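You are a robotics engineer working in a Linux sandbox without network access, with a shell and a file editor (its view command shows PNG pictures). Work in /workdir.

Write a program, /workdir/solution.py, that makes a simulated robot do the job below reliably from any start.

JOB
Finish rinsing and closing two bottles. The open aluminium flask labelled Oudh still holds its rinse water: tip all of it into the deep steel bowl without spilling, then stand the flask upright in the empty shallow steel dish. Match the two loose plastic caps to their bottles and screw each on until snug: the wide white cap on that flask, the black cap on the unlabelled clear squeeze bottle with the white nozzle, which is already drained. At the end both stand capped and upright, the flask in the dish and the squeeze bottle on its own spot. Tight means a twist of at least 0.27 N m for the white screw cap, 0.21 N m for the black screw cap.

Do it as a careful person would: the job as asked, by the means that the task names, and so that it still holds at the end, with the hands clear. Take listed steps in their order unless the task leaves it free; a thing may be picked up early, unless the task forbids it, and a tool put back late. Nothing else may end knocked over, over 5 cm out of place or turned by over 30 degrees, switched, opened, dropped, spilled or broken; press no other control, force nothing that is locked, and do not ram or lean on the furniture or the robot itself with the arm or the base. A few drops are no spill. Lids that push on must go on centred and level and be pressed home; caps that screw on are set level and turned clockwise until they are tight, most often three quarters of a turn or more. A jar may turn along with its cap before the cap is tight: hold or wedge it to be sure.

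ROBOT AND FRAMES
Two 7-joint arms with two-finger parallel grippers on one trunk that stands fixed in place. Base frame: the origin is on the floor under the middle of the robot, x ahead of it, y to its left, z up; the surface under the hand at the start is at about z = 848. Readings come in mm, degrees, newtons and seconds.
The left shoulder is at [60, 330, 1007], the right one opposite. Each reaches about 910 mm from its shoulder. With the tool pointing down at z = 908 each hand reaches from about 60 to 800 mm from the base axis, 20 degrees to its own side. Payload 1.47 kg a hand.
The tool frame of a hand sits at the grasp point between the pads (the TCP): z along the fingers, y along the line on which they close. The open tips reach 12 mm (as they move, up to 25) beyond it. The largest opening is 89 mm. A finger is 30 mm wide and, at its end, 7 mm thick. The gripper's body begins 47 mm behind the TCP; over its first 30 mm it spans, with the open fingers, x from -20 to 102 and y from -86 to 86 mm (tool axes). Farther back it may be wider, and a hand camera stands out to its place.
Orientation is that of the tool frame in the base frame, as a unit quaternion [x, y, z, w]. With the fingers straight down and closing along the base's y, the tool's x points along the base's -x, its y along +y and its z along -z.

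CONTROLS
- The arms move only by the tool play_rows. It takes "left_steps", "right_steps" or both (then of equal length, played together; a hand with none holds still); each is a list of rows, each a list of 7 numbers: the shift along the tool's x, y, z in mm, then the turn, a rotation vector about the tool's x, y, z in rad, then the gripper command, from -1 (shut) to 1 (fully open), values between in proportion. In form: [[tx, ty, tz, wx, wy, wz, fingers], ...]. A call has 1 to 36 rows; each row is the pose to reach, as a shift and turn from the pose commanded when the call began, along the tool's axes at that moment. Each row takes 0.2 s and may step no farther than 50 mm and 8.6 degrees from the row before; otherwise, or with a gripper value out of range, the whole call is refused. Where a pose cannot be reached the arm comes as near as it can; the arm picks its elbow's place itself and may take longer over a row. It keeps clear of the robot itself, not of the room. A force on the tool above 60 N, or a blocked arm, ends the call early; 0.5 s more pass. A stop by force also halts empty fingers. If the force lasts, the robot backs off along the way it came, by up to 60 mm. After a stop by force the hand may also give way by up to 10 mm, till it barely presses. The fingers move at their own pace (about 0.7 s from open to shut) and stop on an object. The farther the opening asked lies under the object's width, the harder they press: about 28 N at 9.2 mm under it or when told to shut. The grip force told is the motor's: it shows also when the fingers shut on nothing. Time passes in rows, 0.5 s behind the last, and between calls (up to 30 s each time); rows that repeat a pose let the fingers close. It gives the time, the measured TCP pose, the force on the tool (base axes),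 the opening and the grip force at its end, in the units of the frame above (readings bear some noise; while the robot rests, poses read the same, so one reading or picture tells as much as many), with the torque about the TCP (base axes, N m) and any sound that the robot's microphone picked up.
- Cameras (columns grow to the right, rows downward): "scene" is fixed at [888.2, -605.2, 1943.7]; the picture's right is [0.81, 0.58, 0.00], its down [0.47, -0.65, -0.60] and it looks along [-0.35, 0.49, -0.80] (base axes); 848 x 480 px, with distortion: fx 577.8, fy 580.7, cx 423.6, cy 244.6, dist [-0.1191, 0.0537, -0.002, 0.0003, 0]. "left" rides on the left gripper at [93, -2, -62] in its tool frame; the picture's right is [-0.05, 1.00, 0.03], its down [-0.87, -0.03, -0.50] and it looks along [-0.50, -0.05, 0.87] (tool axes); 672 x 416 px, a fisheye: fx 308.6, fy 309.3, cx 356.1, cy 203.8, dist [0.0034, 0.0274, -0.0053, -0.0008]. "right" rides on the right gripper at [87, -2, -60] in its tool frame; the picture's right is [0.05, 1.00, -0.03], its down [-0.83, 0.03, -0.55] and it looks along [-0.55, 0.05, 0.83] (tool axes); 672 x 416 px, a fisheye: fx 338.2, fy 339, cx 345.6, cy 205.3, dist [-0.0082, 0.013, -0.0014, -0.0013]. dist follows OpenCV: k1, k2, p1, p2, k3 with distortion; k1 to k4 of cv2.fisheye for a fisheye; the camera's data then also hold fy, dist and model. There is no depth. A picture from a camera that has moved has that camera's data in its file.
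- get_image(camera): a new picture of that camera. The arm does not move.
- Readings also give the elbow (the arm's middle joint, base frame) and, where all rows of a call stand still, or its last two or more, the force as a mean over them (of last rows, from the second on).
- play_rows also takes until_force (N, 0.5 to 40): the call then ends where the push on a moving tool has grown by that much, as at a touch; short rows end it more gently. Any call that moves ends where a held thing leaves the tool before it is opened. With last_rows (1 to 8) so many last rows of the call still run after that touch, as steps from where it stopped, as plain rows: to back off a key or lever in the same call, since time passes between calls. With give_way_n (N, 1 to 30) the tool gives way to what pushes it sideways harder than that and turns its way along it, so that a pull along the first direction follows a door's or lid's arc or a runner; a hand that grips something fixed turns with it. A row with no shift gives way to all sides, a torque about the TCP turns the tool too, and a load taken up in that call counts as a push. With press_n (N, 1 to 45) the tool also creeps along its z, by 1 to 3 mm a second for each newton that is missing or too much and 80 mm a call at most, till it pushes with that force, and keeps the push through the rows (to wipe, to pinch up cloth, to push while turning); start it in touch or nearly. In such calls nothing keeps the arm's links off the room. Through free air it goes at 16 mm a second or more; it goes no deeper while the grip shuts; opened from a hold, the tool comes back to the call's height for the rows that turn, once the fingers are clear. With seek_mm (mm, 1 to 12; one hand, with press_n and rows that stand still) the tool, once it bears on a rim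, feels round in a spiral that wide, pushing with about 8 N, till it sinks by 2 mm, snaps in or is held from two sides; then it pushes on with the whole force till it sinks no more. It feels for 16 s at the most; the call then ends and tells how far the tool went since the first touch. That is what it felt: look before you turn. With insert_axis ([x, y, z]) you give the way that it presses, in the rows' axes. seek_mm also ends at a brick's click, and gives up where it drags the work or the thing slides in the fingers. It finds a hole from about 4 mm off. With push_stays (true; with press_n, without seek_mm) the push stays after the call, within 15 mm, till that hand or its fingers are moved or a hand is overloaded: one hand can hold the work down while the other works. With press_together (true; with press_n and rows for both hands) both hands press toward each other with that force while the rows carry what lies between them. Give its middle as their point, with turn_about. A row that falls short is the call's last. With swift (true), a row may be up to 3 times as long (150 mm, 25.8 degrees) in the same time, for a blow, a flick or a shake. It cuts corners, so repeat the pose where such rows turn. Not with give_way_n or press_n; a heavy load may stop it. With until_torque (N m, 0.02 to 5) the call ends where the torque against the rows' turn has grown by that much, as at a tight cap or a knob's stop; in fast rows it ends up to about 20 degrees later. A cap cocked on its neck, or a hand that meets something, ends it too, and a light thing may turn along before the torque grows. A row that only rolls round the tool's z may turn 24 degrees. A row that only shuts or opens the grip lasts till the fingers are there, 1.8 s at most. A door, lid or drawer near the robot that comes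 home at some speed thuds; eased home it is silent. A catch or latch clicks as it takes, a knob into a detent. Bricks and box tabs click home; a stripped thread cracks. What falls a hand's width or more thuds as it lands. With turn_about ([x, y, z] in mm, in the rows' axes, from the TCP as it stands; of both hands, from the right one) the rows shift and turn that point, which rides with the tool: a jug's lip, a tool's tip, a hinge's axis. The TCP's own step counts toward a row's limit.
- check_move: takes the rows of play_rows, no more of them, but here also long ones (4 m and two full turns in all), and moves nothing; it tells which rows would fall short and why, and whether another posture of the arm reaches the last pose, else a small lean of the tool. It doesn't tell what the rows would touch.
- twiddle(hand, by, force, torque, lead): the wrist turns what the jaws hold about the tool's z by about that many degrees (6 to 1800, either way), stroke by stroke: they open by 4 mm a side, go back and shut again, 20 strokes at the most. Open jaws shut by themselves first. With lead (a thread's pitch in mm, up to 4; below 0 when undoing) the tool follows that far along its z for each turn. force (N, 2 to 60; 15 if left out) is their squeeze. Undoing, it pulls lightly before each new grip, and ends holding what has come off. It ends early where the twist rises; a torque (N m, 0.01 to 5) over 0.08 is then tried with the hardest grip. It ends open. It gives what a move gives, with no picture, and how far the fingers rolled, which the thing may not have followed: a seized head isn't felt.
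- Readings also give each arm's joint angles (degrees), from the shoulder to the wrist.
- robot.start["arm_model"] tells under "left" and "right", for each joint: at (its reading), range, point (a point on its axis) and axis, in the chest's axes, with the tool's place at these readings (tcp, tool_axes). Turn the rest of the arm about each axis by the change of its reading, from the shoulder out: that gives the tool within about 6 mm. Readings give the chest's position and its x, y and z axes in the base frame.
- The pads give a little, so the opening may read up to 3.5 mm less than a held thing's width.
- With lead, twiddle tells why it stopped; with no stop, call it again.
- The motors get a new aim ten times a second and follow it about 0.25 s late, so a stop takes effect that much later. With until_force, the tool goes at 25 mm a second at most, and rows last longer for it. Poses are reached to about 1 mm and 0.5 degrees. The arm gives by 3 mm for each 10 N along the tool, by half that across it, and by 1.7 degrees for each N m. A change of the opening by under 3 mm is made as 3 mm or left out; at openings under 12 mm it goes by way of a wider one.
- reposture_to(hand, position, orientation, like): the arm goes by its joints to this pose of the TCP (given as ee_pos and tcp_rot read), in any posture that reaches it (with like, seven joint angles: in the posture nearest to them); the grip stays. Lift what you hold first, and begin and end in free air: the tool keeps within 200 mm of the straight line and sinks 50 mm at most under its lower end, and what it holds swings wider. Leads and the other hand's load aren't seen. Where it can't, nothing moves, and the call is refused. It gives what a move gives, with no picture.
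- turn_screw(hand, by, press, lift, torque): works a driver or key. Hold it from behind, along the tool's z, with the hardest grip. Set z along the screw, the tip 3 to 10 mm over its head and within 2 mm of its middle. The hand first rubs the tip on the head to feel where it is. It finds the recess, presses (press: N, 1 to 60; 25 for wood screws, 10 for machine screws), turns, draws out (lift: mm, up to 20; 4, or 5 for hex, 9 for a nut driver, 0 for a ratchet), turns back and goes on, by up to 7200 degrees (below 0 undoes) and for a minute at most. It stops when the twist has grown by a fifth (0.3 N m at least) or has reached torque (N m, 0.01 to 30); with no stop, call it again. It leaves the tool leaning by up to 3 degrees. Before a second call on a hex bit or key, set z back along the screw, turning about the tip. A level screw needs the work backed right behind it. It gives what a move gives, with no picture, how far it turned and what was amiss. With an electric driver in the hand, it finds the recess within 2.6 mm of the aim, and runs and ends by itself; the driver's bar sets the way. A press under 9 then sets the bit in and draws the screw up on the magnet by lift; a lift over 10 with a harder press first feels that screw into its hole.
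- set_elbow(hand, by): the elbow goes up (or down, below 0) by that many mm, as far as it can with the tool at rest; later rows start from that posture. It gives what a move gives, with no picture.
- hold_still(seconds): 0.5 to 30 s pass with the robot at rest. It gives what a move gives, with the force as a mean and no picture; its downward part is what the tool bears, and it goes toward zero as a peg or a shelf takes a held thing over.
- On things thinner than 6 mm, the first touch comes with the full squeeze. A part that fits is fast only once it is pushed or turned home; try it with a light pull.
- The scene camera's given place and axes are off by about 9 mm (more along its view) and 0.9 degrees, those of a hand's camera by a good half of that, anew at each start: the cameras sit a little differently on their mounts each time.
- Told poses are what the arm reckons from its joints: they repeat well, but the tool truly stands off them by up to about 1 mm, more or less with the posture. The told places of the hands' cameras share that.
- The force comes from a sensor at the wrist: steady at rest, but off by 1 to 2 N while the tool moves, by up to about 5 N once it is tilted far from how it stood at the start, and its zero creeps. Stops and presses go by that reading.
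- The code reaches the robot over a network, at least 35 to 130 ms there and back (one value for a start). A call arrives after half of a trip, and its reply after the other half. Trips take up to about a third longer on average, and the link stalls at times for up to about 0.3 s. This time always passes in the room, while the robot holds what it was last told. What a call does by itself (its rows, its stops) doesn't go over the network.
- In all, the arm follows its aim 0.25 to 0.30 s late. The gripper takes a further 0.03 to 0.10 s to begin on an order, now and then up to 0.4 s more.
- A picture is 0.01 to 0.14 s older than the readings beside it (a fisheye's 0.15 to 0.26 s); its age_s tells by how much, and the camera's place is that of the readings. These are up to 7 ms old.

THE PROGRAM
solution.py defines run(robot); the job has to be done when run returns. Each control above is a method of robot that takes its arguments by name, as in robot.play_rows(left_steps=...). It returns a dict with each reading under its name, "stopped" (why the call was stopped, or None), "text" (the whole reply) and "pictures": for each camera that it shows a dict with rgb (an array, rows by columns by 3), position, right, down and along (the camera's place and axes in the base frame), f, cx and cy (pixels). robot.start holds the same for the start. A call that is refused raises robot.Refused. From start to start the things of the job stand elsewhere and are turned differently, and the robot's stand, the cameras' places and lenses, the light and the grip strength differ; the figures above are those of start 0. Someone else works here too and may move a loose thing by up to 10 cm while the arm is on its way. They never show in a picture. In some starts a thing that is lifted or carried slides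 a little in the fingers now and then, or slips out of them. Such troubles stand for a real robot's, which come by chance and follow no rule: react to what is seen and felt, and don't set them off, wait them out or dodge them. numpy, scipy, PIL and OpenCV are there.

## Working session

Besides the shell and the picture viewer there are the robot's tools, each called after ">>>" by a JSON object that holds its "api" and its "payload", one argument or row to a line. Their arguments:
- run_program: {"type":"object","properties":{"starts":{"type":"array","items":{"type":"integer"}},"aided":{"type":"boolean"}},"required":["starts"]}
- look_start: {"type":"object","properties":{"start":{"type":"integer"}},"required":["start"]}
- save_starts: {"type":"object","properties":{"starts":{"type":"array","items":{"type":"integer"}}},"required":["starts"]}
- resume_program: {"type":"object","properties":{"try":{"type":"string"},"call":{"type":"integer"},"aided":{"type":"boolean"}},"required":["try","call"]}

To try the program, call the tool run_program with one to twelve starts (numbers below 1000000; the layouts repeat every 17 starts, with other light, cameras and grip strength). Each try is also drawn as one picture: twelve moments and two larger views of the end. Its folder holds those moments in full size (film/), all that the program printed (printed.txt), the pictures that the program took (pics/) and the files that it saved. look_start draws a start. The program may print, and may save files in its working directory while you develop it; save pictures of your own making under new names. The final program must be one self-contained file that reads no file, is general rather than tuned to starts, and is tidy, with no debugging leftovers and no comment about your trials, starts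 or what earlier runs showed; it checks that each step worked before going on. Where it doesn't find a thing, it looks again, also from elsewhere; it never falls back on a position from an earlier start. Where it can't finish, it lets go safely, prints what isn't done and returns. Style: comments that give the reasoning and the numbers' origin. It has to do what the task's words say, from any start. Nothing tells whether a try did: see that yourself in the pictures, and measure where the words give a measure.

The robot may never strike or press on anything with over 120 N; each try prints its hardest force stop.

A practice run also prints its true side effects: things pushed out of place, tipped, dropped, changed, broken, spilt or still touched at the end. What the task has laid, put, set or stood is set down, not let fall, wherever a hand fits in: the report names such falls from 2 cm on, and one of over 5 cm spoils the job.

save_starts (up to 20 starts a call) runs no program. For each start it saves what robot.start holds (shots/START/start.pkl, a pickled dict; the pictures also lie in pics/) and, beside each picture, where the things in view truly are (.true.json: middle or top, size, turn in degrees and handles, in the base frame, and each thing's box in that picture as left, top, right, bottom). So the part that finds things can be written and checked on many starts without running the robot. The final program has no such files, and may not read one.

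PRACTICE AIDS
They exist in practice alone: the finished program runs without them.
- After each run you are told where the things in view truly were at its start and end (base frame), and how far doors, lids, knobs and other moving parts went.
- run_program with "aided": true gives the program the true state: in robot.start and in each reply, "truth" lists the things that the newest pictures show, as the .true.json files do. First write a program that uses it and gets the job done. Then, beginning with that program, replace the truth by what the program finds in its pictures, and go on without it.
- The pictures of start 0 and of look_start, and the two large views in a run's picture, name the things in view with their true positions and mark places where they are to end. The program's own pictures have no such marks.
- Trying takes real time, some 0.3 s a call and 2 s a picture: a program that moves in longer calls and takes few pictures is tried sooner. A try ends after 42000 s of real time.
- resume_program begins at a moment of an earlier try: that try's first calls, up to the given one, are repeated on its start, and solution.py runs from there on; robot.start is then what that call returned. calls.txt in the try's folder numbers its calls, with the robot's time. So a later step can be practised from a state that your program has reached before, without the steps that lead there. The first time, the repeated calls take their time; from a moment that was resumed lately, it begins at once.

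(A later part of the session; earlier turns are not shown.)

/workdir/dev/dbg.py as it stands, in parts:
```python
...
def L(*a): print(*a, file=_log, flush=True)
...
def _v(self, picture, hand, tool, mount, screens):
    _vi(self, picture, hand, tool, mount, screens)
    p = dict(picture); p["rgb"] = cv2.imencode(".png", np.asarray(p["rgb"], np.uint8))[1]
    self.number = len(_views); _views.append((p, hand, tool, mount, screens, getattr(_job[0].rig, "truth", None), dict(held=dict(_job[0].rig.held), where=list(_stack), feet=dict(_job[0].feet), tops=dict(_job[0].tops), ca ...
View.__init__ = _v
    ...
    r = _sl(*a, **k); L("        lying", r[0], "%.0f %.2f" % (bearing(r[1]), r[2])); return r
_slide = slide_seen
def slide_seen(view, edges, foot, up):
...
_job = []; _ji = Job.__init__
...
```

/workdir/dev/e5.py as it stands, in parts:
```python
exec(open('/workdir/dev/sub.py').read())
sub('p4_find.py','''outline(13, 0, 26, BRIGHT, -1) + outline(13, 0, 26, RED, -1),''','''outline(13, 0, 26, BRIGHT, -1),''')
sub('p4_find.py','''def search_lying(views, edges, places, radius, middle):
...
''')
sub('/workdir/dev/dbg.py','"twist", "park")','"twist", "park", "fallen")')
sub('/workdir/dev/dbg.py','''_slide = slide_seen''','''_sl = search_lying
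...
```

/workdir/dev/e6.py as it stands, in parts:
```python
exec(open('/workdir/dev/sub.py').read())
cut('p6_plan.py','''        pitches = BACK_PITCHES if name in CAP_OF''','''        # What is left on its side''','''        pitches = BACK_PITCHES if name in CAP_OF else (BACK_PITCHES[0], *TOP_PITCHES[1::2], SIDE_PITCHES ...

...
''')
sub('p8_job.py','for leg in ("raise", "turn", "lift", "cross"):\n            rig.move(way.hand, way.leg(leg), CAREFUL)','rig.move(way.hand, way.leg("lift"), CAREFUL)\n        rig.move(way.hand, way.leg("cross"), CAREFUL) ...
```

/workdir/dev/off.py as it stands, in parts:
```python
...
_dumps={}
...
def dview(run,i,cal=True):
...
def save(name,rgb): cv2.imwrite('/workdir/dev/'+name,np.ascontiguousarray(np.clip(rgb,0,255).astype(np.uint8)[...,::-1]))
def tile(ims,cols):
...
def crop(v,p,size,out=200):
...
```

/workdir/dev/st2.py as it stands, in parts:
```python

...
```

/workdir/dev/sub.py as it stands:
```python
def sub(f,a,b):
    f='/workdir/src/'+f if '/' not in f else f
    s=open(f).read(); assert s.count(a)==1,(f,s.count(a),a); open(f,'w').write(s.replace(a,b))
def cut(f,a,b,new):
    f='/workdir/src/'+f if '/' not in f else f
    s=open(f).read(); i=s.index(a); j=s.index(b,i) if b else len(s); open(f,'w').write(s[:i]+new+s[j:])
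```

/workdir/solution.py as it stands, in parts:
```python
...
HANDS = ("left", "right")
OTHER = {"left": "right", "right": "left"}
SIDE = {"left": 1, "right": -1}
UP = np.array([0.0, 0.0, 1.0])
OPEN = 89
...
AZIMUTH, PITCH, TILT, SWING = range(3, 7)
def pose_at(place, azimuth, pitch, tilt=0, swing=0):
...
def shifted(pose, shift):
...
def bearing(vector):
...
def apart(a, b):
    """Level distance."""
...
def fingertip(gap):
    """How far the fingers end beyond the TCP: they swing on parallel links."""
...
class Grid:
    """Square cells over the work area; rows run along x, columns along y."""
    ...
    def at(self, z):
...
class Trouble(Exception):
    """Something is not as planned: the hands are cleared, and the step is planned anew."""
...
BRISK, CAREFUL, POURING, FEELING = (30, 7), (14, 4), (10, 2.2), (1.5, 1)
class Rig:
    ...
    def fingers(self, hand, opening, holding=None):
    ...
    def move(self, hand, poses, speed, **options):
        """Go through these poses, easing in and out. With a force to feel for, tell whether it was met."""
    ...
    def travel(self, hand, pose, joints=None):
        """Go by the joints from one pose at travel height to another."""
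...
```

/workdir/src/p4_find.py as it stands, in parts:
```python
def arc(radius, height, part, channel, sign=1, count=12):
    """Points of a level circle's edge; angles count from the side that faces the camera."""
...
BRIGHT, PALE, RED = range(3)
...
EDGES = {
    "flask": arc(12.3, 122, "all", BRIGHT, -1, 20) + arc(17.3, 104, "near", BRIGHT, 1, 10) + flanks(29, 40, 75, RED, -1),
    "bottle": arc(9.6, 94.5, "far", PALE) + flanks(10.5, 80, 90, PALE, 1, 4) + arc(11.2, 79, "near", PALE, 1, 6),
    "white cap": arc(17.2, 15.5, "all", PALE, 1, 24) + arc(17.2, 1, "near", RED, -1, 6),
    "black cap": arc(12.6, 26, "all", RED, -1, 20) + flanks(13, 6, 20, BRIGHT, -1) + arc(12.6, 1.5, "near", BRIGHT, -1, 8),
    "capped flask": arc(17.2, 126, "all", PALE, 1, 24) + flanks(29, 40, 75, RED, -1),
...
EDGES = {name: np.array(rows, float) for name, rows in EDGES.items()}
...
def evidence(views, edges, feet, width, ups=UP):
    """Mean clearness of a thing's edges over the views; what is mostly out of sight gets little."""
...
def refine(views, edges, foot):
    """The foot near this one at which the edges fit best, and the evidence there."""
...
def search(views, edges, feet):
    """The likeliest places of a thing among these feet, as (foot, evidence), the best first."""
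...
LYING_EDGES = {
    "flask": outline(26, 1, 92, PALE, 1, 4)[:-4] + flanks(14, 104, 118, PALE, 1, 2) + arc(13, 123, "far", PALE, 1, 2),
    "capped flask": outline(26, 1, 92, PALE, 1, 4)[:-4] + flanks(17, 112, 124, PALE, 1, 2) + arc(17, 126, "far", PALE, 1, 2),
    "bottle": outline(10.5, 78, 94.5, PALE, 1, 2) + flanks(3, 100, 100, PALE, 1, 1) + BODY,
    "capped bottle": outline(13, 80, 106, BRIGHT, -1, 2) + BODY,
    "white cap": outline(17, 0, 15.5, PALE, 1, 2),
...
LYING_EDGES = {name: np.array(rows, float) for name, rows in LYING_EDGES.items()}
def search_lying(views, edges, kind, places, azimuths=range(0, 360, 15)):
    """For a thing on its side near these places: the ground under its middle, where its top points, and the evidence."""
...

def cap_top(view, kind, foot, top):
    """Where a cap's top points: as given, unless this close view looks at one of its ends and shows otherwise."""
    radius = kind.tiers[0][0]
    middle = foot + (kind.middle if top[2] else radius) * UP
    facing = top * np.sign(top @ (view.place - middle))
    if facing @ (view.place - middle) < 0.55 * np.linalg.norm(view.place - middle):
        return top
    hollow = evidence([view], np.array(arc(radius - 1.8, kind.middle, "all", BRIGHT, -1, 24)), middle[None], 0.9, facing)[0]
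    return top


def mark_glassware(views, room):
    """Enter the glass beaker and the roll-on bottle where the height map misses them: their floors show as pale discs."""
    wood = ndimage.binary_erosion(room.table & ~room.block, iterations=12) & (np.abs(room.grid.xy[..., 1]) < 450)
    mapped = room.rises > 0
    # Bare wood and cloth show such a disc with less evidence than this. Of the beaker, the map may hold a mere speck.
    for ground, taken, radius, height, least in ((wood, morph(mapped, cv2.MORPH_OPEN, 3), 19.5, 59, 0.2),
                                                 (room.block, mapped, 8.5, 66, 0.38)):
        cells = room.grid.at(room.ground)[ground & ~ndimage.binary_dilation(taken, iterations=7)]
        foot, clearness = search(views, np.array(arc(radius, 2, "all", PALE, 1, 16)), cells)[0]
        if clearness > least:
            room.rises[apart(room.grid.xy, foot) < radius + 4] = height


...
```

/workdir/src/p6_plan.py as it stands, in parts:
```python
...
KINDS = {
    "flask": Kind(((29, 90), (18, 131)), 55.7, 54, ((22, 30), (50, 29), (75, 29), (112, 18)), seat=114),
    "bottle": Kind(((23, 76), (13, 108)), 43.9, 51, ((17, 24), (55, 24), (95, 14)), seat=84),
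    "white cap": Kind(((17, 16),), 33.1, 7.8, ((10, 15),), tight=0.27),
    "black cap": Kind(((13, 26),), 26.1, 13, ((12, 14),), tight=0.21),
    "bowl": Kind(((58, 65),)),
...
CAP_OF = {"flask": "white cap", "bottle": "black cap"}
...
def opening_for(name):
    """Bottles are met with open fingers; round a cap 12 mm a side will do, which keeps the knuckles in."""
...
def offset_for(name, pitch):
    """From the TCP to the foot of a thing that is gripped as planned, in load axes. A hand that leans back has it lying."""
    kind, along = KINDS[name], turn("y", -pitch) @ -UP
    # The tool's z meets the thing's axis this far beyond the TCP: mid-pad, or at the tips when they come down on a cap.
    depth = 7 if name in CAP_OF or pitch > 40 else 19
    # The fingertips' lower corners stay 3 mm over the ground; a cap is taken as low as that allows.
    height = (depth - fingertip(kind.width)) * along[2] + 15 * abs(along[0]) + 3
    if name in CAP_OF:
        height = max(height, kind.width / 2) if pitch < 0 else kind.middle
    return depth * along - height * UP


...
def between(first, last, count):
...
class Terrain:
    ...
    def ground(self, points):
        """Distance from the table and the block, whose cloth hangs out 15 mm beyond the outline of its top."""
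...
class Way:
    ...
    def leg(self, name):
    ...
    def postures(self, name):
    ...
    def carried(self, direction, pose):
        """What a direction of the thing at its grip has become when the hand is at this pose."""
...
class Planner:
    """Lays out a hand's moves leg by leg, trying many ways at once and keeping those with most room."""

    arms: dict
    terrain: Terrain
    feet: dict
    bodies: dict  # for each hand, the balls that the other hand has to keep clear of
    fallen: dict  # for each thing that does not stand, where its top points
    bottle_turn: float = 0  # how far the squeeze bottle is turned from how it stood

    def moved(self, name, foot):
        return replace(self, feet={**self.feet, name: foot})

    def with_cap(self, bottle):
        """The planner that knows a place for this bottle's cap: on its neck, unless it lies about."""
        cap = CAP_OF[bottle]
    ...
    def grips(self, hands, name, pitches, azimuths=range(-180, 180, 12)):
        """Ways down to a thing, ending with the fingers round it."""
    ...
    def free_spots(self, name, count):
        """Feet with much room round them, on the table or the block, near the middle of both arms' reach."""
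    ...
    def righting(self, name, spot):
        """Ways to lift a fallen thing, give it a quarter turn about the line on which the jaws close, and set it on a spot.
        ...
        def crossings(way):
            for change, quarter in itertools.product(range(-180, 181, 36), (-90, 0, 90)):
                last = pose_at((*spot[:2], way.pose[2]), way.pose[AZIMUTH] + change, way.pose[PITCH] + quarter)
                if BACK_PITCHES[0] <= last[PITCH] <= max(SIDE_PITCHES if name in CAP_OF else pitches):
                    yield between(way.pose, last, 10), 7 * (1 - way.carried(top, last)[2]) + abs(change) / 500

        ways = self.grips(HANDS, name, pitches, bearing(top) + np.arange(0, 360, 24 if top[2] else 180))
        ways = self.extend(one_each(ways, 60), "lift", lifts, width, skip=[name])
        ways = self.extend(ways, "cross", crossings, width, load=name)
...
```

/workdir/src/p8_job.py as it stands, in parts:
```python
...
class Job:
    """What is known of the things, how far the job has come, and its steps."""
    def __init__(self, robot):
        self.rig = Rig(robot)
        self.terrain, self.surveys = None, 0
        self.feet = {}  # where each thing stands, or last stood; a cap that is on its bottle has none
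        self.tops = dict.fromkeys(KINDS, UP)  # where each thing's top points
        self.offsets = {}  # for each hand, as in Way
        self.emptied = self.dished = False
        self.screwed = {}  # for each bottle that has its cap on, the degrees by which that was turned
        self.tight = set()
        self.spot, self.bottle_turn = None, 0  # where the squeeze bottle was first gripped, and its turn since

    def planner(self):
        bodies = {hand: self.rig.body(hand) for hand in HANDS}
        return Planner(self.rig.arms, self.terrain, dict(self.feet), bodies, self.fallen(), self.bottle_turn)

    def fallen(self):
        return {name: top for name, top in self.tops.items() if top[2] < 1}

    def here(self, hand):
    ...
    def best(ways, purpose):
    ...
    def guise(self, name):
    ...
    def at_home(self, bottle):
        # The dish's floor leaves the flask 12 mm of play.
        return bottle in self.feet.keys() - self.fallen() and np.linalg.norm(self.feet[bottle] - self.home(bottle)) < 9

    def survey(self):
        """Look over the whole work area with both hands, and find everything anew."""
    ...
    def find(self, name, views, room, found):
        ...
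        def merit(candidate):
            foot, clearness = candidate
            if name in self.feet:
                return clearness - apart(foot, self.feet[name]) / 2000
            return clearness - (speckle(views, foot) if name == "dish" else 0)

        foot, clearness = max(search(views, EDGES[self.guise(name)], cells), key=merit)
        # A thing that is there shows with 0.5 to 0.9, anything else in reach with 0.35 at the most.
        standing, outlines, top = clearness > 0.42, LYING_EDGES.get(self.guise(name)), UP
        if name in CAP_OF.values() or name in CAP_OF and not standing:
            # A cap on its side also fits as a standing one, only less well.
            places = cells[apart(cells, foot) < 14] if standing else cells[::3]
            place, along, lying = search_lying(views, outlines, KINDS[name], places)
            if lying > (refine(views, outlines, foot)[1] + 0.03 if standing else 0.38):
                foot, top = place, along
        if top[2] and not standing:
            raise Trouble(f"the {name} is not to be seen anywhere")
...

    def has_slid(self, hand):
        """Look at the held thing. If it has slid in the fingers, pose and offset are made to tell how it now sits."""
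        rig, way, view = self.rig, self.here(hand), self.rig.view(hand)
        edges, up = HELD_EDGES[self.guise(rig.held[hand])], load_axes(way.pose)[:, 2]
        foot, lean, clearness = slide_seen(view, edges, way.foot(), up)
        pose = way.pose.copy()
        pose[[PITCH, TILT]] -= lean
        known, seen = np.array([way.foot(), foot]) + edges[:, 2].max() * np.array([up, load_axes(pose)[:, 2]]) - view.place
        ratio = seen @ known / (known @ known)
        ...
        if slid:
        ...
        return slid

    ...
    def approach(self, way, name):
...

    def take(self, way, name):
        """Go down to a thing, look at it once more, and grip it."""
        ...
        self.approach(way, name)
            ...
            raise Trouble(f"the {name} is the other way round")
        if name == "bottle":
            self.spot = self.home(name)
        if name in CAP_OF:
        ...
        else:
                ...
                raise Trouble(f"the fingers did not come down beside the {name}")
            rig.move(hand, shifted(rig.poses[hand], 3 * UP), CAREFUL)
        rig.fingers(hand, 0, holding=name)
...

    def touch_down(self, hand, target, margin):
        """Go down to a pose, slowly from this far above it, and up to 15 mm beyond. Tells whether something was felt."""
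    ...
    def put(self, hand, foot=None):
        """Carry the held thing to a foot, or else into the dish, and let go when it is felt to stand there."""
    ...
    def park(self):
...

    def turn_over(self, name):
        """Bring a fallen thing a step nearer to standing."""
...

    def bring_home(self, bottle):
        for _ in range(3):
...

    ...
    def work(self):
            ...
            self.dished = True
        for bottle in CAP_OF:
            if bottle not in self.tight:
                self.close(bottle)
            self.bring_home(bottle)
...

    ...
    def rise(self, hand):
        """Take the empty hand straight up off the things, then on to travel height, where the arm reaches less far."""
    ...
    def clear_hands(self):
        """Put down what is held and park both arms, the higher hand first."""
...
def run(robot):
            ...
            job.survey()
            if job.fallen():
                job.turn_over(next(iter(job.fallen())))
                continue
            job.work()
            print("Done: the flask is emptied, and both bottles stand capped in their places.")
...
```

```bash
cd /workdir; cat runs/037_start1/log.txt | grep -v "hold_s\|view\|TRUE [asbp]\|touch_d" | sed -E 's/  +/ /g; s/, /,/g; s/ q ?\[[^]]*\]//g' | cut -c1-100
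```

```text
 1 t170 play_r l [503.4 -63.9 895. ] yaw 228.1 F [-0.1,0.2,0.0] T [-0.02,0.05,0.03] g 57.6 
 2 t172 play_r l [503.7 -64. 872.2] yaw 228.1 F [0.3,0.2,0.0] T [-0.02,0.09,-0.01] g 57.6 {'until_fo
 3 t174 play_r l [503.8 -63.8 862.3] yaw 227.9 F [-0.3,0.5,0.9] T [-0.03,0.03,0.03] g 57.6 {'until_f
 4 t175 play_r l [503.4 -64.1 864.8] yaw 228.1 F [0.0,0.4,-0.1] T [-0.05,0.07,0.03] g 57.6 
 5 t177 play_r l [503.4 -64. 865.5] yaw 228.0 F [-0.3,0.6,3.0] T [0.02,0.09,0.0] g 33.2 
 TRUE white screw cap [500.0,-69.0,846.0] foot [838.0,854.0] yaw 97.0 tilt 0
 8 t181 play_r l [ 502.3 -64.3 1016.4] yaw 228.0 F [0.1,0.4,-0.2] T [-0.05,0.08,0.01] g 33.2 
 9 t187 play_r l [ 489.3 -71.3 1018.2] yaw 192.0 F [-0.1,0.1,0.1] T [-0.01,-0.02,0.03] g 33.2 
 10 t193 play_r l [489.3 -71.2 893.6] yaw 192.1 F [0.5,-0.3,0.2] T [0.03,0.06,0.07] g 33.2 {'until_f
 11 t198 play_r l [489.5 -71.7 867.1] yaw 192.1 F [0.4,-0.2,0.9] T [0.02,0.04,0.05] g 33.2 {'until_f
 TRUE white screw cap [509.0,-67.0,861.0] foot [837.0,885.0] yaw 102.0 tilt 90
 14 t201 play_r l [489.4 -71.7 867. ] yaw 192.1 F [0.3,-0.2,0.7] T [0.03,0.06,0.06] g 37.2 
 15 t202 play_r l [489.4 -71.7 867. ] yaw 192.1 F [0.2,-0.3,0.6] T [0.04,0.04,0.06] g 57.2 
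 TRUE white screw cap [507.0,-67.0,846.0] foot [838.0,854.0] yaw -178.0 tilt 180
```

```bash
cd /workdir; python - <<'E'
exec(open('dev/sub.py').read())
F='p6_plan.py'
sub(F,'''    # The tool's z meets the thing's axis this far beyond the TCP: mid-pad, or at the tips when they come down on a cap.
    depth = 7 if name in CAP_OF or pitch > 40 else 19
''','''    # The tool's z meets the thing's axis this far beyond the TCP. From the side, the tips end level with a cap's far wall.
    depth = 7 if name in CAP_OF else 19 if pitch < 40 else fingertip(kind.width) - (kind.width / 2 + 15 * along[2]) / along[0]
''')
E
dev/build.sh; cat dev/st2.py >> solution.py
```

```text
1782 solution.py
```

>>> {"api": "resume_program", "payload": {
  "try": "033_start1",
  "call": 82,
  "aided": true
}}

```text
start 1: the program ran to its end; ended at 204 s after 17 calls; force stops 0; side effects: none; picture: runs/038_start1/film.png
truly, at the start (base frame, mm): aluminium flask middle [740.0, 70.0, 769.0], turned 97.0 degrees; steel wash bowl middle [705.0, -69.0, 741.0], turned -71.0 degrees; steel drip dish middle [852.0, 63.0, 717.0], turned 97.0 degrees; plain plastic bottle middle [459.0, -185.0, 884.0], turned 97.0 degrees; white nozzle middle [459.0, -185.0, 930.0], turned 97.0 degrees; roll-on bottle middle [386.0, -3.0, 871.0], turned 97.0 degrees; roller plug middle [423.0, -99.0, 844.0], turned -37.0 degrees; black screw cap middle [534.0, -227.0, 851.0], turned 97.0 degrees; oil pump middle [331.0, 408.0, 897.0], slid to -0.0 (shut 0.0, open 13.0); glass stirring rod middle [382.0, 271.0, 767.0], turned 131.0 degrees; atomiser button middle [523.0, 314.0, 806.0], slid to -0.0 (shut 0.0, open 6.0); steel tumbler middle [392.0, 260.0, 743.0], turned 131.0 degrees
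truly, at the end (base frame, mm): aluminium flask middle [740.0, 70.0, 769.0], turned 97.0 degrees; steel wash bowl middle [705.0, -69.0, 741.0], turned -71.0 degrees; steel drip dish middle [852.0, 63.0, 717.0], turned 97.0 degrees; plain plastic bottle middle [459.0, -185.0, 884.0], turned 97.0 degrees; white screw cap middle [499.0, -69.0, 846.0], turned 138.0 degrees; roller plug middle [423.0, -99.0, 844.0], turned -37.0 degrees; roll-on bottle middle [386.0, -3.0, 871.0], turned 97.0 degrees; white nozzle middle [459.0, -185.0, 930.0], turned 97.0 degrees; black screw cap middle [534.0, -227.0, 851.0], turned 97.0 degrees; syringe plunger middle [701.0, -221.0, 717.0], slid to -0.0 (shut 0.0, open 58.0); syringe middle [701.0, -239.0, 717.0], turned 91.0 degrees; small steel funnel middle [588.0, 201.0, 728.0], turned 106.0 degrees; felt pen middle [771.0, -220.0, 712.0], turned -165.0 degrees; steel tumbler middle [392.0, 260.0, 743.0], turned 131.0 degrees; glass stirring rod middle [382.0, 271.0, 767.0], turned 131.0 degrees; atomiser button middle [523.0, 314.0, 806.0], slid to -0.0 (shut 0.0, open 6.0)
truly, parts that move: oil pump slides from 0 (shut) to 13 (open) mm: -0 at the start, -0 to -0 on the way, -0 at the end; atomiser button slides from 0 (shut) to 6 (open) mm: -0 at the start, -0 to -0 on the way, -0 at the end; syringe plunger slides from 0 (shut) to 58 (open) mm: -0 at the start, -0 to -0 on the way, -0 at the end
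robot 204 s, cpu 0 s, 113 MB
```

```bash
cd /workdir; cat runs/038_start1/log.txt | grep -v "hold_s\|view\|TRUE [asbp]\|touch_d" | sed -E 's/  +/ /g; s/, /,/g; s/ q ?\[[^]]*\]//g' | cut -c1-100
```

```text
 1 t170 play_r l [507.5 -59.5 895. ] yaw 228.0 F [0.0,0.4,0.1] T [-0.02,0.05,0.03] g 57.6 
 2 t172 play_r l [507.7 -59.5 872.3] yaw 228.0 F [0.3,0.2,0.0] T [-0.02,0.09,-0.01] g 57.6 {'until_f
 3 t174 play_r l [508.1 -59.4 862.3] yaw 228.1 F [-0.3,0.4,0.4] T [-0.07,0.06,0.03] g 57.6 {'until_f
 4 t175 play_r l [507.7 -59.4 865.4] yaw 228.1 F [0.0,0.4,-0.1] T [-0.05,0.07,0.03] g 57.6 
 5 t177 play_r l [507.7 -59.5 865.4] yaw 227.9 F [0.1,0.1,-0.1] T [-0.03,0.08,-0.01] g 33.2 
 TRUE white screw cap [499.0,-69.0,846.0] foot [838.0,854.0] yaw 97.0 tilt 0
 8 t181 play_r l [ 506.5 -60.3 1016.4] yaw 228.1 F [0.2,0.2,-0.4] T [-0.06,0.11,-0.01] g 33.2 
 9 t187 play_r l [ 488.5 -71.7 1018.6] yaw 192.1 F [0.2,-0.2,0.0] T [0.03,0.01,0.06] g 33.2 
 10 t193 play_r l [489.1 -71.6 893.5] yaw 192.1 F [0.1,-0.1,0.3] T [0.0,0.02,0.05] g 33.2 {'until_fo
 11 t198 play_r l [489.2 -71.7 867.7] yaw 192.1 F [0.3,-0.2,1.0] T [-0.01,0.03,0.04] g 33.2 {'until_
 TRUE white screw cap [508.0,-68.0,855.0] foot [831.0,878.0] yaw 102.0 tilt 90
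 14 t201 play_r l [489.1 -71.6 867.6] yaw 192.1 F [0.1,-0.2,0.3] T [0.03,0.02,0.06] g 37.6 
 15 t202 play_r l [489.1 -71.6 867.6] yaw 192.1 F [-0.1,-0.3,0.2] T [0.05,-0.03,0.06] g 56.4 
 TRUE white screw cap [499.0,-69.0,846.0] foot [838.0,854.0] yaw 138.0 tilt 180
```

```bash
cd /workdir; python - <<'E'
exec(open('dev/sub.py').read())
F='p6_plan.py'
sub(F,'''    # The tool's z meets the thing's axis this far beyond the TCP. From the side, the tips end level with a cap's far wall.
    depth = 7 if name in CAP_OF else 19 if pitch < 40 else fingertip(kind.width) - (kind.width / 2 + 15 * along[2]) / along[0]
''','''    # The tool's z meets the thing's middle this far beyond the TCP: a bottle's at mid-pad, a cap's near the tips.
    depth = 7 if name in CAP_OF else 19
''')
sub(F,'''                    yield between(way.pose, last, 10), 7 * (1 - way.carried(top, last)[2]) + abs(change) / 500

        ways = self.grips(HANDS, name, pitches, bearing(top) + np.arange(0, 360, 24 if top[2] else 180))
''','''                    # Of a cap, either end may come up.
                    upright = way.carried(top, last)[2] if name in CAP_OF else abs(quarter) / 90
                    yield between(way.pose, last, 10), 7 * (1 - upright) + abs(change) / 500

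        ways = self.grips(HANDS, name, pitches, [bearing(top), bearing(-top)])
''')
sub(F,"# for each thing that does not stand, where its top points","# for each thing that lies on its side, where its top points")
cut('p4_find.py','def cap_top','def mark_glassware','''def hollowness(view, kind, foot):
    """How clearly a close view from above shows a standing cap's rim round a darker inside."""
    return evidence([view], np.array(arc(kind.tiers[0][0] - 2, 2 * kind.middle, "all", BRIGHT, -1, 24)), foot[None], 0.9)[0]


''')
J='p8_job.py'
sub(J,'''        self.tops = dict.fromkeys(KINDS, UP)  # where each thing's top points
''','''        self.fallen = {}  # for each thing that lies on its side, where its top points
        self.upturned = set()  # the caps that stand open end up
''')
sub(J,'''bodies, self.fallen(), self.bottle_turn)

    def fallen(self):
        return {name: top for name, top in self.tops.items() if top[2] < 1}
''','''bodies, dict(self.fallen), self.bottle_turn)
''')
sub(J,"self.feet.keys() - self.fallen() and","self.feet.keys() - self.fallen and")
cut(J,"        standing, outlines, top = clearness","    def has_slid",'''        standing, outlines = clearness > 0.42, LYING_EDGES.get(self.guise(name))
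        if name in CAP_OF.values() or name in CAP_OF and not standing:
            # A cap on its side also fits as a standing one, only less well.
            places = cells[apart(cells, foot) < 14] if standing else cells[::3]
            place, top, lying = search_lying(views, outlines, KINDS[name], places)
            if lying > (refine(views, outlines, foot)[1] + 0.03 if standing else 0.38):
                self.fallen[name] = top
                return place
        if not standing:
            raise Trouble(f"the {name} is not to be seen anywhere")
        self.fallen.pop(name, None)
        return foot

    def has_moved(self, name, view, tolerance=0):
        """Look for a thing where it was. If it is farther off than the tolerance, its place is put right."""
        around = self.feet[name] + Grid(3, (-120, -120), (121, 121)).at(0).reshape(-1, 3)
        if name in self.fallen:
            near, azimuth = around[apart(around, self.feet[name]) < 25], bearing(self.fallen[name])
            foot, _, clearness = search_lying([view], LYING_EDGES[self.guise(name)], KINDS[name], near, [azimuth])
        else:
            foot, clearness = refine([view], EDGES[self.guise(name)], self.feet[name])
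            if clearness < 0.45 or apart(foot, self.feet[name]) > 4:
                elsewhere, there = search([view], EDGES[self.guise(name)], around)[0]
                if there > max(clearness + 0.1, 0.4):
                    foot, clearness = elsewhere, there
        if clearness < 0.28:
            raise Trouble(f"the {name} is not to be seen near where it was")
        moved = apart(foot, self.feet[name]) > tolerance
        if moved:
            self.feet[name] = foot
        return moved

''')
cut(J,"    def take(self","        if name == \"bottle\":\n            self.spot",'''    def take(self, way, name, clearance=3):
        """Go down to a thing, look at it once more, and grip it: a cap with the fingertips that far over the ground."""
        rig, hand, grip, foot = self.rig, way.hand, way.leg("grip")[0], self.feet[name]
        self.approach(way, name)
        view = rig.view(hand)
        self.has_moved(name, view)
        target = shifted(grip, self.feet[name] - foot)
        if apart(target, grip) > 10:
            raise Trouble(f"the {name} stands {apart(target, grip):.0f} mm from where it was")
        if grip[PITCH] == 0 and (hollowness(view, KINDS[name], self.feet[name]) > 0.5) != (name in self.upturned):
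            self.upturned ^= {name}
            raise Trouble(f"the {name} is the other way up")
''')
sub(J,"rig.move(hand, shifted(rig.poses[hand], 3 * UP), CAREFUL)","rig.move(hand, shifted(rig.poses[hand], clearance * UP), CAREFUL)")
cut(J,"    def turn_over(self","    def bring_home",'''    def stand_up(self, name):
        """Stand a fallen thing up, or at least lay it where that can be done."""
        rig, planner = self.rig, self.planner()
        choices = [(way, spot) for spot in planner.free_spots(name, 3) for way in planner.righting(name, spot)]
        way, spot = self.best(sorted(choices, key=lambda choice: choice[0].cost), f"stand the {name} up")
        self.take(way, name)
        rig.move(way.hand, way.leg("lift"), CAREFUL)
        rig.move(way.hand, way.leg("cross"), CAREFUL)
        if not self.touch_down(way.hand, way.leg("lower")[-1], 25):
            raise Trouble(f"the {name} does not come to rest")
        rig.fingers(way.hand, opening_for(name))
        rig.move(way.hand, way.leg("leave"), CAREFUL)
        self.park()

    def turn_over(self, cap):
        """Turn an upturned cap over: one hand takes it by its rim, and the other takes it from there by its top."""
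        rig, kind, planner = self.rig, KINDS[cap], self.planner()
        way = self.best(planner.grips(HANDS, cap, [0]), f"take the {cap}")
        giver, taker = way.hand, OTHER[way.hand]
        choices = [(down, spot) for spot in planner.free_spots(cap, 3) for down in planner.moved(cap, spot).grips([taker], cap, [0])]
        down, spot = self.best(choices, f"put the {cap} down")
        # The hands meet in free air, pointing at each other; the fingertips of each stay 1.5 mm short of the cap's middle.
        reach = fingertip(kind.width) + 1.5

        def facing(hand, back):
            return pose_at((450, SIDE[hand] * (reach + back), self.terrain.travel_z), -90 * SIDE[hand], 90)

        self.take(way, cap, kind.middle + 1.5)
        self.rise(giver)
        for hand in (giver, taker):
            rig.travel(hand, facing(hand, 80))
        for hand in (giver, taker):
            rig.move(hand, facing(hand, 0), CAREFUL)
        rig.fingers(taker, 0, holding=cap)
        rig.fingers(giver, OPEN)
        self.offsets[taker] = -(reach + kind.middle) * UP
        self.upturned.remove(cap)
        rig.move(giver, facing(giver, 80), CAREFUL)
        rig.park(giver)
        rig.travel(taker, down.leg("approach")[-1], down.postures("approach")[-1])
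        self.put(taker, spot)
        self.park()

''')
sub(J,'''            if job.fallen():
                job.turn_over(next(iter(job.fallen())))
                continue
''','''            if job.fallen:
                job.stand_up(next(iter(job.fallen)))
                continue
''')
sub(J,'''        for bottle in CAP_OF:
            if bottle not in self.tight:
''','''        for bottle, cap in CAP_OF.items():
            if cap in self.upturned:
                self.turn_over(cap)
            if bottle not in self.tight:
''')
sub('/workdir/dev/dbg.py','tops=dict(_job[0].tops)','fallen=dict(_job[0].fallen)')
sub('/workdir/dev/dbg.py','_slide = slide_seen','''_hol = hollowness
def hollowness(*a):
    r = _hol(*a); L("        hollow %.2f" % r); return r
_slide = slide_seen''')
E
grep -n "tops" src/p8*; cat > dev/st2.py <<'E'

def _run(robot):
    job = Job(robot); rig = job.rig; job.survey(); print(job.feet, job.fallen)
    for cap in ("white cap", "black cap"):
        ways = job.planner().grips(HANDS, cap, [0])
        for w in (ways[0], ways[len(ways) // 3], ways[len(ways) // 2]):
            job.approach(w, cap); v = rig.view(w.hand); job.has_moved(cap, v); print(cap, v.number, "%.2f" % hollowness(v, KINDS[cap], job.feet[cap])); job.clear_hands()
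        job.upturned.add(cap)
    globals()["hollowness"] = lambda *a: 1
    for cap in ("white cap", "black cap"):
        job.turn_over(cap)
Job.clear_hands = _ch
E
dev/build.sh; cat dev/st2.py >> solution.py; tail -2 runs/033_start3/calls.txt
```

```text
1810 solution.py
196 405.4 s get_image
197 407.8 s reposture_to
```

>>> {"api": "resume_program", "payload": {
  "try": "033_start3",
  "call": 197,
  "aided": true
}}

```text
start 3: the program ran to its end; ended at 789 s after 176 calls; force stops 0; side effects: none; picture: runs/039_start3/film.png
truly, at the start (base frame, mm): aluminium flask middle [534.0, -194.0, 784.0], turned -94.0 degrees; steel wash bowl middle [618.0, -90.0, 756.0], turned -107.0 degrees; steel drip dish middle [425.0, -167.0, 732.0], turned -94.0 degrees; plain plastic bottle middle [858.0, 4.0, 899.0], turned -94.0 degrees
truly, at the end (base frame, mm): aluminium flask middle [534.0, -194.0, 784.0], turned -94.0 degrees; steel wash bowl middle [618.0, -90.0, 756.0], turned -107.0 degrees; steel drip dish middle [425.0, -167.0, 732.0], turned -94.0 degrees; plain plastic bottle middle [858.0, 4.0, 899.0], turned -94.0 degrees
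truly, parts that move: syringe plunger slides from 0 (shut) to 58 (open) mm: -0 at the start, -0 to -0 on the way, -0 at the end; atomiser button slides from 0 (shut) to 6 (open) mm: -0 at the start, -0 to -0 on the way, -0 at the end; oil pump slides from 0 (shut) to 13 (open) mm: -0 at the start, -0 to -0 on the way, -0 at the end
{'dish': array([ 424.7, -164.8,  723.2]), 'bowl': array([617.6, -88.8, 723.2]), 'flask': array([ 532.7, -192.6,  723.2]), 'bottle': array([857. ,   4.1, 850.7]), 'white cap': array([397.5,  46.8, 723.2]), 'black cap': array([420.8, -35.6, 723.2])} {}
white cap 18 0.66
white cap 19 0.64
white cap 20 0.66
black cap 21 0.99
black cap 22 0.99
black cap 23 0.99
robot 789 s, cpu 42 s, 275 MB
```

```bash
cd /workdir; awk '/^turn_over/{f=1} f' runs/039_start3/log.txt | grep -v "hold_s\|view\|TRUE [asp]\|touch_d" | sed -E 's/  +/ /g; s/, /,/g; s/ T \[[^]]*\]//' | cut -c1-190 | head -60
```

```text
turn_over white cap
take Way(right 0.3 grip [398,46,750,132,0,0,0] q[48,27,0,120,0,33,-84] | approach [398,46,1101,132,0,0,0] q[48,6,0,88,0,86,-84]) white cap 9.3
approach Way(right 0.3 grip [398,46,750,132,0,0,0] q[48,27,0,120,0,33,-84] | approach [398,46,1101,132,0,0,0] q[48,6,0,88,0,86,-84]) white cap
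 103 t620 repost r [ 397.7 46.6 1101.1] yaw 132.0 F [-0.3,0.3,-0.2] g 88.8 q [38,6,10,88,-1,86,-83] 
 104 t621 play_r r [ 397.9 46. 1101. ] yaw 132.0 F [-0.3,0.4,0.0] g 56.8 q [38,6,10,88,-1,86,-83] 
 105 t624 play_r r [398.1 45.9 820.3] yaw 132.0 F [-0.5,0.6,-0.2] g 56.8 q [38,19,11,120,-5,42,-80] 
 refine ['white cap'] [398.1 45.8 723.2] -> [396.7 44.9 723.2] 0.89
 -> has_moved True
 108 t627 play_r r [396.6 45.1 780.1] yaw 131.8 F [-0.6,0.6,0.0] g 56.8 q [38,23,10,121,-7,36,-79] 
 109 t629 play_r r [397. 45. 757.5] yaw 131.8 F [-0.4,0.6,-0.1] g 56.8 q [38,26,10,121,-8,34,-78] {'until_force': 5} 
 110 t632 play_r r [397.3 45.3 744.3] yaw 131.8 F [-0.8,0.3,0.7] g 56.8 q [38,28,10,121,-9,32,-78] {'until_force': 3} stopped in row 13 (right hand): the force on the tool changed by as much
 111 t633 play_r r [396.7 45. 753.8] yaw 131.8 F [-0.3,0.6,-0.5] g 56.8 q [38,27,10,121,-8,33,-78] 
 112 t635 play_r r [396.7 45. 753.8] yaw 131.8 F [-0.5,0.5,-0.4] g 33.1 q [38,27,10,121,-8,33,-78] 
rise right
 113 t641 play_r r [ 396.8 45.1 1101. ] yaw 132.0 F [-0.7,0.4,-0.2] g 33.1 q [34,6,15,88,-2,86,-83] 
 114 t643 repost r [ 449.9 -105.8 1100.9] yaw 89.9 F [0.1,0.1,-0.3] g 33.1 q [-2,-7,-2,136,88,93,-129] 
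 115 t646 repost l [ 450.1 105.8 1100.4] yaw 269.8 F [-0.4,-0.2,-0.3] g 88.8 q [-3,-7,-1,136,87,93,-129] 
 116 t649 play_r r [ 450. -25.5 1101.1] yaw 90.2 F [-0.2,0.1,-0.3] g 33.1 q [5,-6,5,135,96,83,-129] 
 117 t651 play_r l [ 450.6 25.6 1100.9] yaw 269.8 F [-0.1,-0.1,-0.2] g 88.8 q [3,-6,6,135,96,83,-129] 
 118 t653 play_r l [ 450.7 25.9 1100.7] yaw 269.8 F [-0.1,0.1,-0.2] g 33.6 q [3,-6,6,135,96,83,-129] 
 119 t655 play_r r [ 450.2 -25.9 1101.1] yaw 90.1 F [-0.1,0.1,-0.3] g 37.5 q [5,-6,5,135,96,83,-129] 
 120 t657 play_r r [ 450.2 -25.9 1101.1] yaw 90.0 F [-0.2,0.1,-0.4] g 88.8 q [5,-6,5,135,96,83,-129] 
 121 t659 play_r r [ 450. -105.6 1100.5] yaw 90.0 F [0.0,0.5,-0.5] g 88.8 q [-1,-7,-2,136,88,93,-129] 
 122 t662 repost r [ 299.9 -400.3 1150. ] yaw -0.1 F [-1.0,0.8,-0.2] g 88.8 q [-16,-40,0,121,0,100,-16] 
 123 t665 repost l [ 428.3 96.1 1101. ] yaw 203.9 F [-0.6,-0.5,-0.3] g 33.6 q [31,-8,1,104,0,84,-124] 
put left [428. 96. 723.2]
carry left . None
 124 t666 play_r l [ 428.1 96.1 1100.6] yaw 204.0 F [-0.3,-0.4,-0.1] g 33.6 q [31,-8,1,104,0,84,-124] 
has_slid left
 TRUE white screw cap [429.0,96.0,1073.0] foot [1065.0,1081.0] yaw -86.0 tilt 0
 slide [-2.4 -0. 3.8] 0.0 0.51
 -> has_slid False
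 127 t669 play_r l [ 428.1 96.1 1100.6] yaw 204.0 F [-0.3,-0.4,-0.1] g 33.6 q [31,-8,1,104,0,84,-124] 
has_slid left
 slide [-2.7 -0. 3.8] -1.0 0.52
 -> has_slid False
 -> carry Way(left 0.5 lift [428,96,1101,-156,0,0,0] q[31,-8,1,104,0,84,-124] | cross [428,96,1101,-156,0,0,0] q[31,-8,1,104,0,84,-124] | lower [428,96,757,-156,0,0,0] q[31,17,1,136,-1,27,-1
 130 t684 play_r l [428. 95.8 781.5] yaw 203.9 F [-0.4,-0.3,0.3] g 33.6 q [30,13,2,136,-1,31,-123] {'until_force': 5} 
 131 t688 play_r l [428. 96.5 759.1] yaw 203.9 F [-0.2,-0.2,0.7] g 33.6 q [30,16,3,136,-2,28,-122] {'until_force': 3} stopped in row 19 (left hand): the force on the tool changed by as much 
let_go left white cap
 132 t690 play_r l [428. 96.5 759.1] yaw 203.9 F [-0.3,-0.7,0.3] g 37.3 q [30,16,3,136,-2,28,-122] 
 133 t692 play_r l [428. 96.5 759.1] yaw 203.9 F [-0.1,-0.7,0.5] g 57.3 q [30,16,3,136,-2,28,-122] 
 134 t694 play_r l [427.8 96.3 829.4] yaw 203.9 F [-0.5,-0.5,0.0] g 57.3 q [29,6,4,135,-1,39,-123] 
 TRUE white screw cap [430.0,95.0,731.0] foot [723.0,739.0] yaw -88.0 tilt 0
 refine ['white cap'] [428. 96. 723.2] -> [430.4 95.7 723.2] 0.86
 -> has_moved True
 137 t698 play_r l [ 427.9 96.3 1100.8] yaw 204.0 F [-0.3,-0.5,0.0] g 57.3 q [28,-8,4,104,0,84,-124] 
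 138 t701 repost l [ 299.9 400.2 1150. ] yaw 0.3 F [0.0,-0.3,-0.1] g 57.3 q [-15,-41,-1,121,0,99,-15] 
 139 t703 play_r l [ 299.9 400.2 1150. ] yaw -0.2 F [-0.2,-0.4,0.2] g 88.8 q [-15,-41,-1,121,0,99,-16] 
turn_over black cap
take Way(left 0.3 grip [422,-38,751,-156,0,0,0] q[45,28,0,118,0,34,-111] | approach [422,-38,1101,-156,0,0,0] q[45,8,0,85,0,87,-111]) black cap 14.5
approach Way(left 0.3 grip [422,-38,751,-156,0,0,0] q[45,28,0,118,0,34,-111] | approach [422,-38,1101,-156,0,0,0] q[45,8,0,85,0,87,-111]) black cap
 140 t706 repost l [ 422. -37.8 1100.9] yaw 203.5 F [-0.2,-0.8,0.1] g 88.8 q [44,8,2,85,0,87,-111] 
 141 t707 play_r l [ 422.1 -37.7 1100.9] yaw 204.2 F [-0.1,-0.5,0.1] g 49.9 q [44,8,2,85,0,87,-110] 
 142 t710 play_r l [422. -37.5 820.9] yaw 204.1 F [-0.3,-0.4,0.4] g 49.9 q [42,20,4,117,-2,43,-109] 
 refine ['black cap'] [421.9 -37.5 723.2] -> [421.2 -36.3 723.2] 0.96
 -> has_moved True
 145 t713 play_r l [420.8 -36.5 781.2] yaw 204.1 F [-0.2,-0.6,0.1] g 49.9 q [44,24,2,118,-1,38,-110] 
 146 t715 play_r l [420.9 -36.4 758.2] yaw 204.1 F [-0.2,-0.7,0.2] g 49.9 q [44,27,2,118,-1,35,-110] {'until_force': 5} 
 147 t718 play_r l [421.1 -36.8 745.3] yaw 204.1 F [0.0,-0.6,0.8] g 49.9 q [44,29,2,118,-2,33,-110] {'until_force': 3} stopped in row 12 (left hand): the force on the tool changed by as much
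```

```bash
cd /workdir; grep "TRUE black" runs/039_start3/log.txt; cat > dev/c3.py <<'E'
exec(open('/workdir/dev/off.py').read())
U=pickle.load(open('/workdir/dev/upr.pkl','rb')); print(U[:2])
E
python dev/c3.py
```

```text
        TRUE black screw cap [422.0, -37.0, 736.0] foot [723.0, 749.0] yaw 68.0 tilt 180
        TRUE black screw cap [778.0, 300.0, 816.0] foot [803.0, 829.0] yaw -91.0 tilt 0
        TRUE black screw cap [814.0, 388.0, 816.0] foot [803.0, 829.0] yaw -92.0 tilt 0
        TRUE black screw cap [790.0, 480.0, 816.0] foot [803.0, 829.0] yaw -94.0 tilt 0
        TRUE black screw cap [465.0, -16.0, 1073.0] foot [1060.0, 1086.0] yaw -56.0 tilt 0
        TRUE black screw cap [465.0, -15.0, 736.0] foot [723.0, 749.0] yaw -55.0 tilt 0
[('018_start0', 'survey', 'white cap', 0, np.float64(0.7864096421647339), np.float64(0.7724620231305575), np.float64(0.5732461458910304)), ('018_start0', 'survey', 'black cap', 0, np.float64(0.915974222323882), np.float64(0.6021819484593), np.float64(0.5564946446844717))]
```

```bash
cd /workdir; cat > dev/c3.py <<'E'
exec(open('/workdir/dev/off.py').read())
U=pickle.load(open('/workdir/dev/upr.pkl','rb')); print({u[1] for u in U})
res={'white cap':[],'black cap':[]}
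for run,kind,name,i,*_ in U:
    if kind=='survey': continue
    v=dview(run,i); n=v.note[0]
    if abs(n['poses'][v.hand][PITCH])>1: continue
    foot,c=refine([v],EDGES[name],n['feet'][name]); h=hollowness(v,KINDS[name],foot)
    res[name].append((h,run,i,crop(v,foot+12*UP,60,150).copy()))
    if len(_dumps)>3: _dumps.clear()
ims=[]
for name,r in res.items():
    r.sort(key=lambda x:-x[0]); print(name,len(r),np.array([x[0] for x in r]))
    ims+=[x[3] for x in r[:5]]
    for i in ((18,19,20) if name=='white cap' else (21,22,23)):
        v=dview('039_start3',i); foot,c=refine([v],EDGES[name],v.note[0]['feet'][name]); ims.append(crop(v,foot+12*UP,60,150))
save('m.png',tile(ims,8))
E
python dev/c3.py
```

```text
{'survey', 'close'}
white cap 30 [-0.06 -0.18 -0.18 -0.18 -0.22 -0.22 -0.23 -0.23 -0.24 -0.25 -0.25 -0.26 -0.27 -0.28 -0.29 -0.29 -0.3  -0.3  -0.31 -0.31 -0.33 -0.33 -0.35 -0.35 -0.35 -0.36 -0.37 -0.41 -0.43 -0.44]
black cap 35 [ 0.18  0.07  0.05  0.03  0.02  0.01 -0.01 -0.05 -0.07 -0.1  -0.11 -0.13 -0.13 -0.13 -0.14 -0.14 -0.14 -0.15 -0.16 -0.16 -0.16 -0.19 -0.19 -0.2  -0.23 -0.23 -0.23 -0.23 -0.23 -0.27 -0.3  -0.46 -0.56
 -0.6  -0.65]
```

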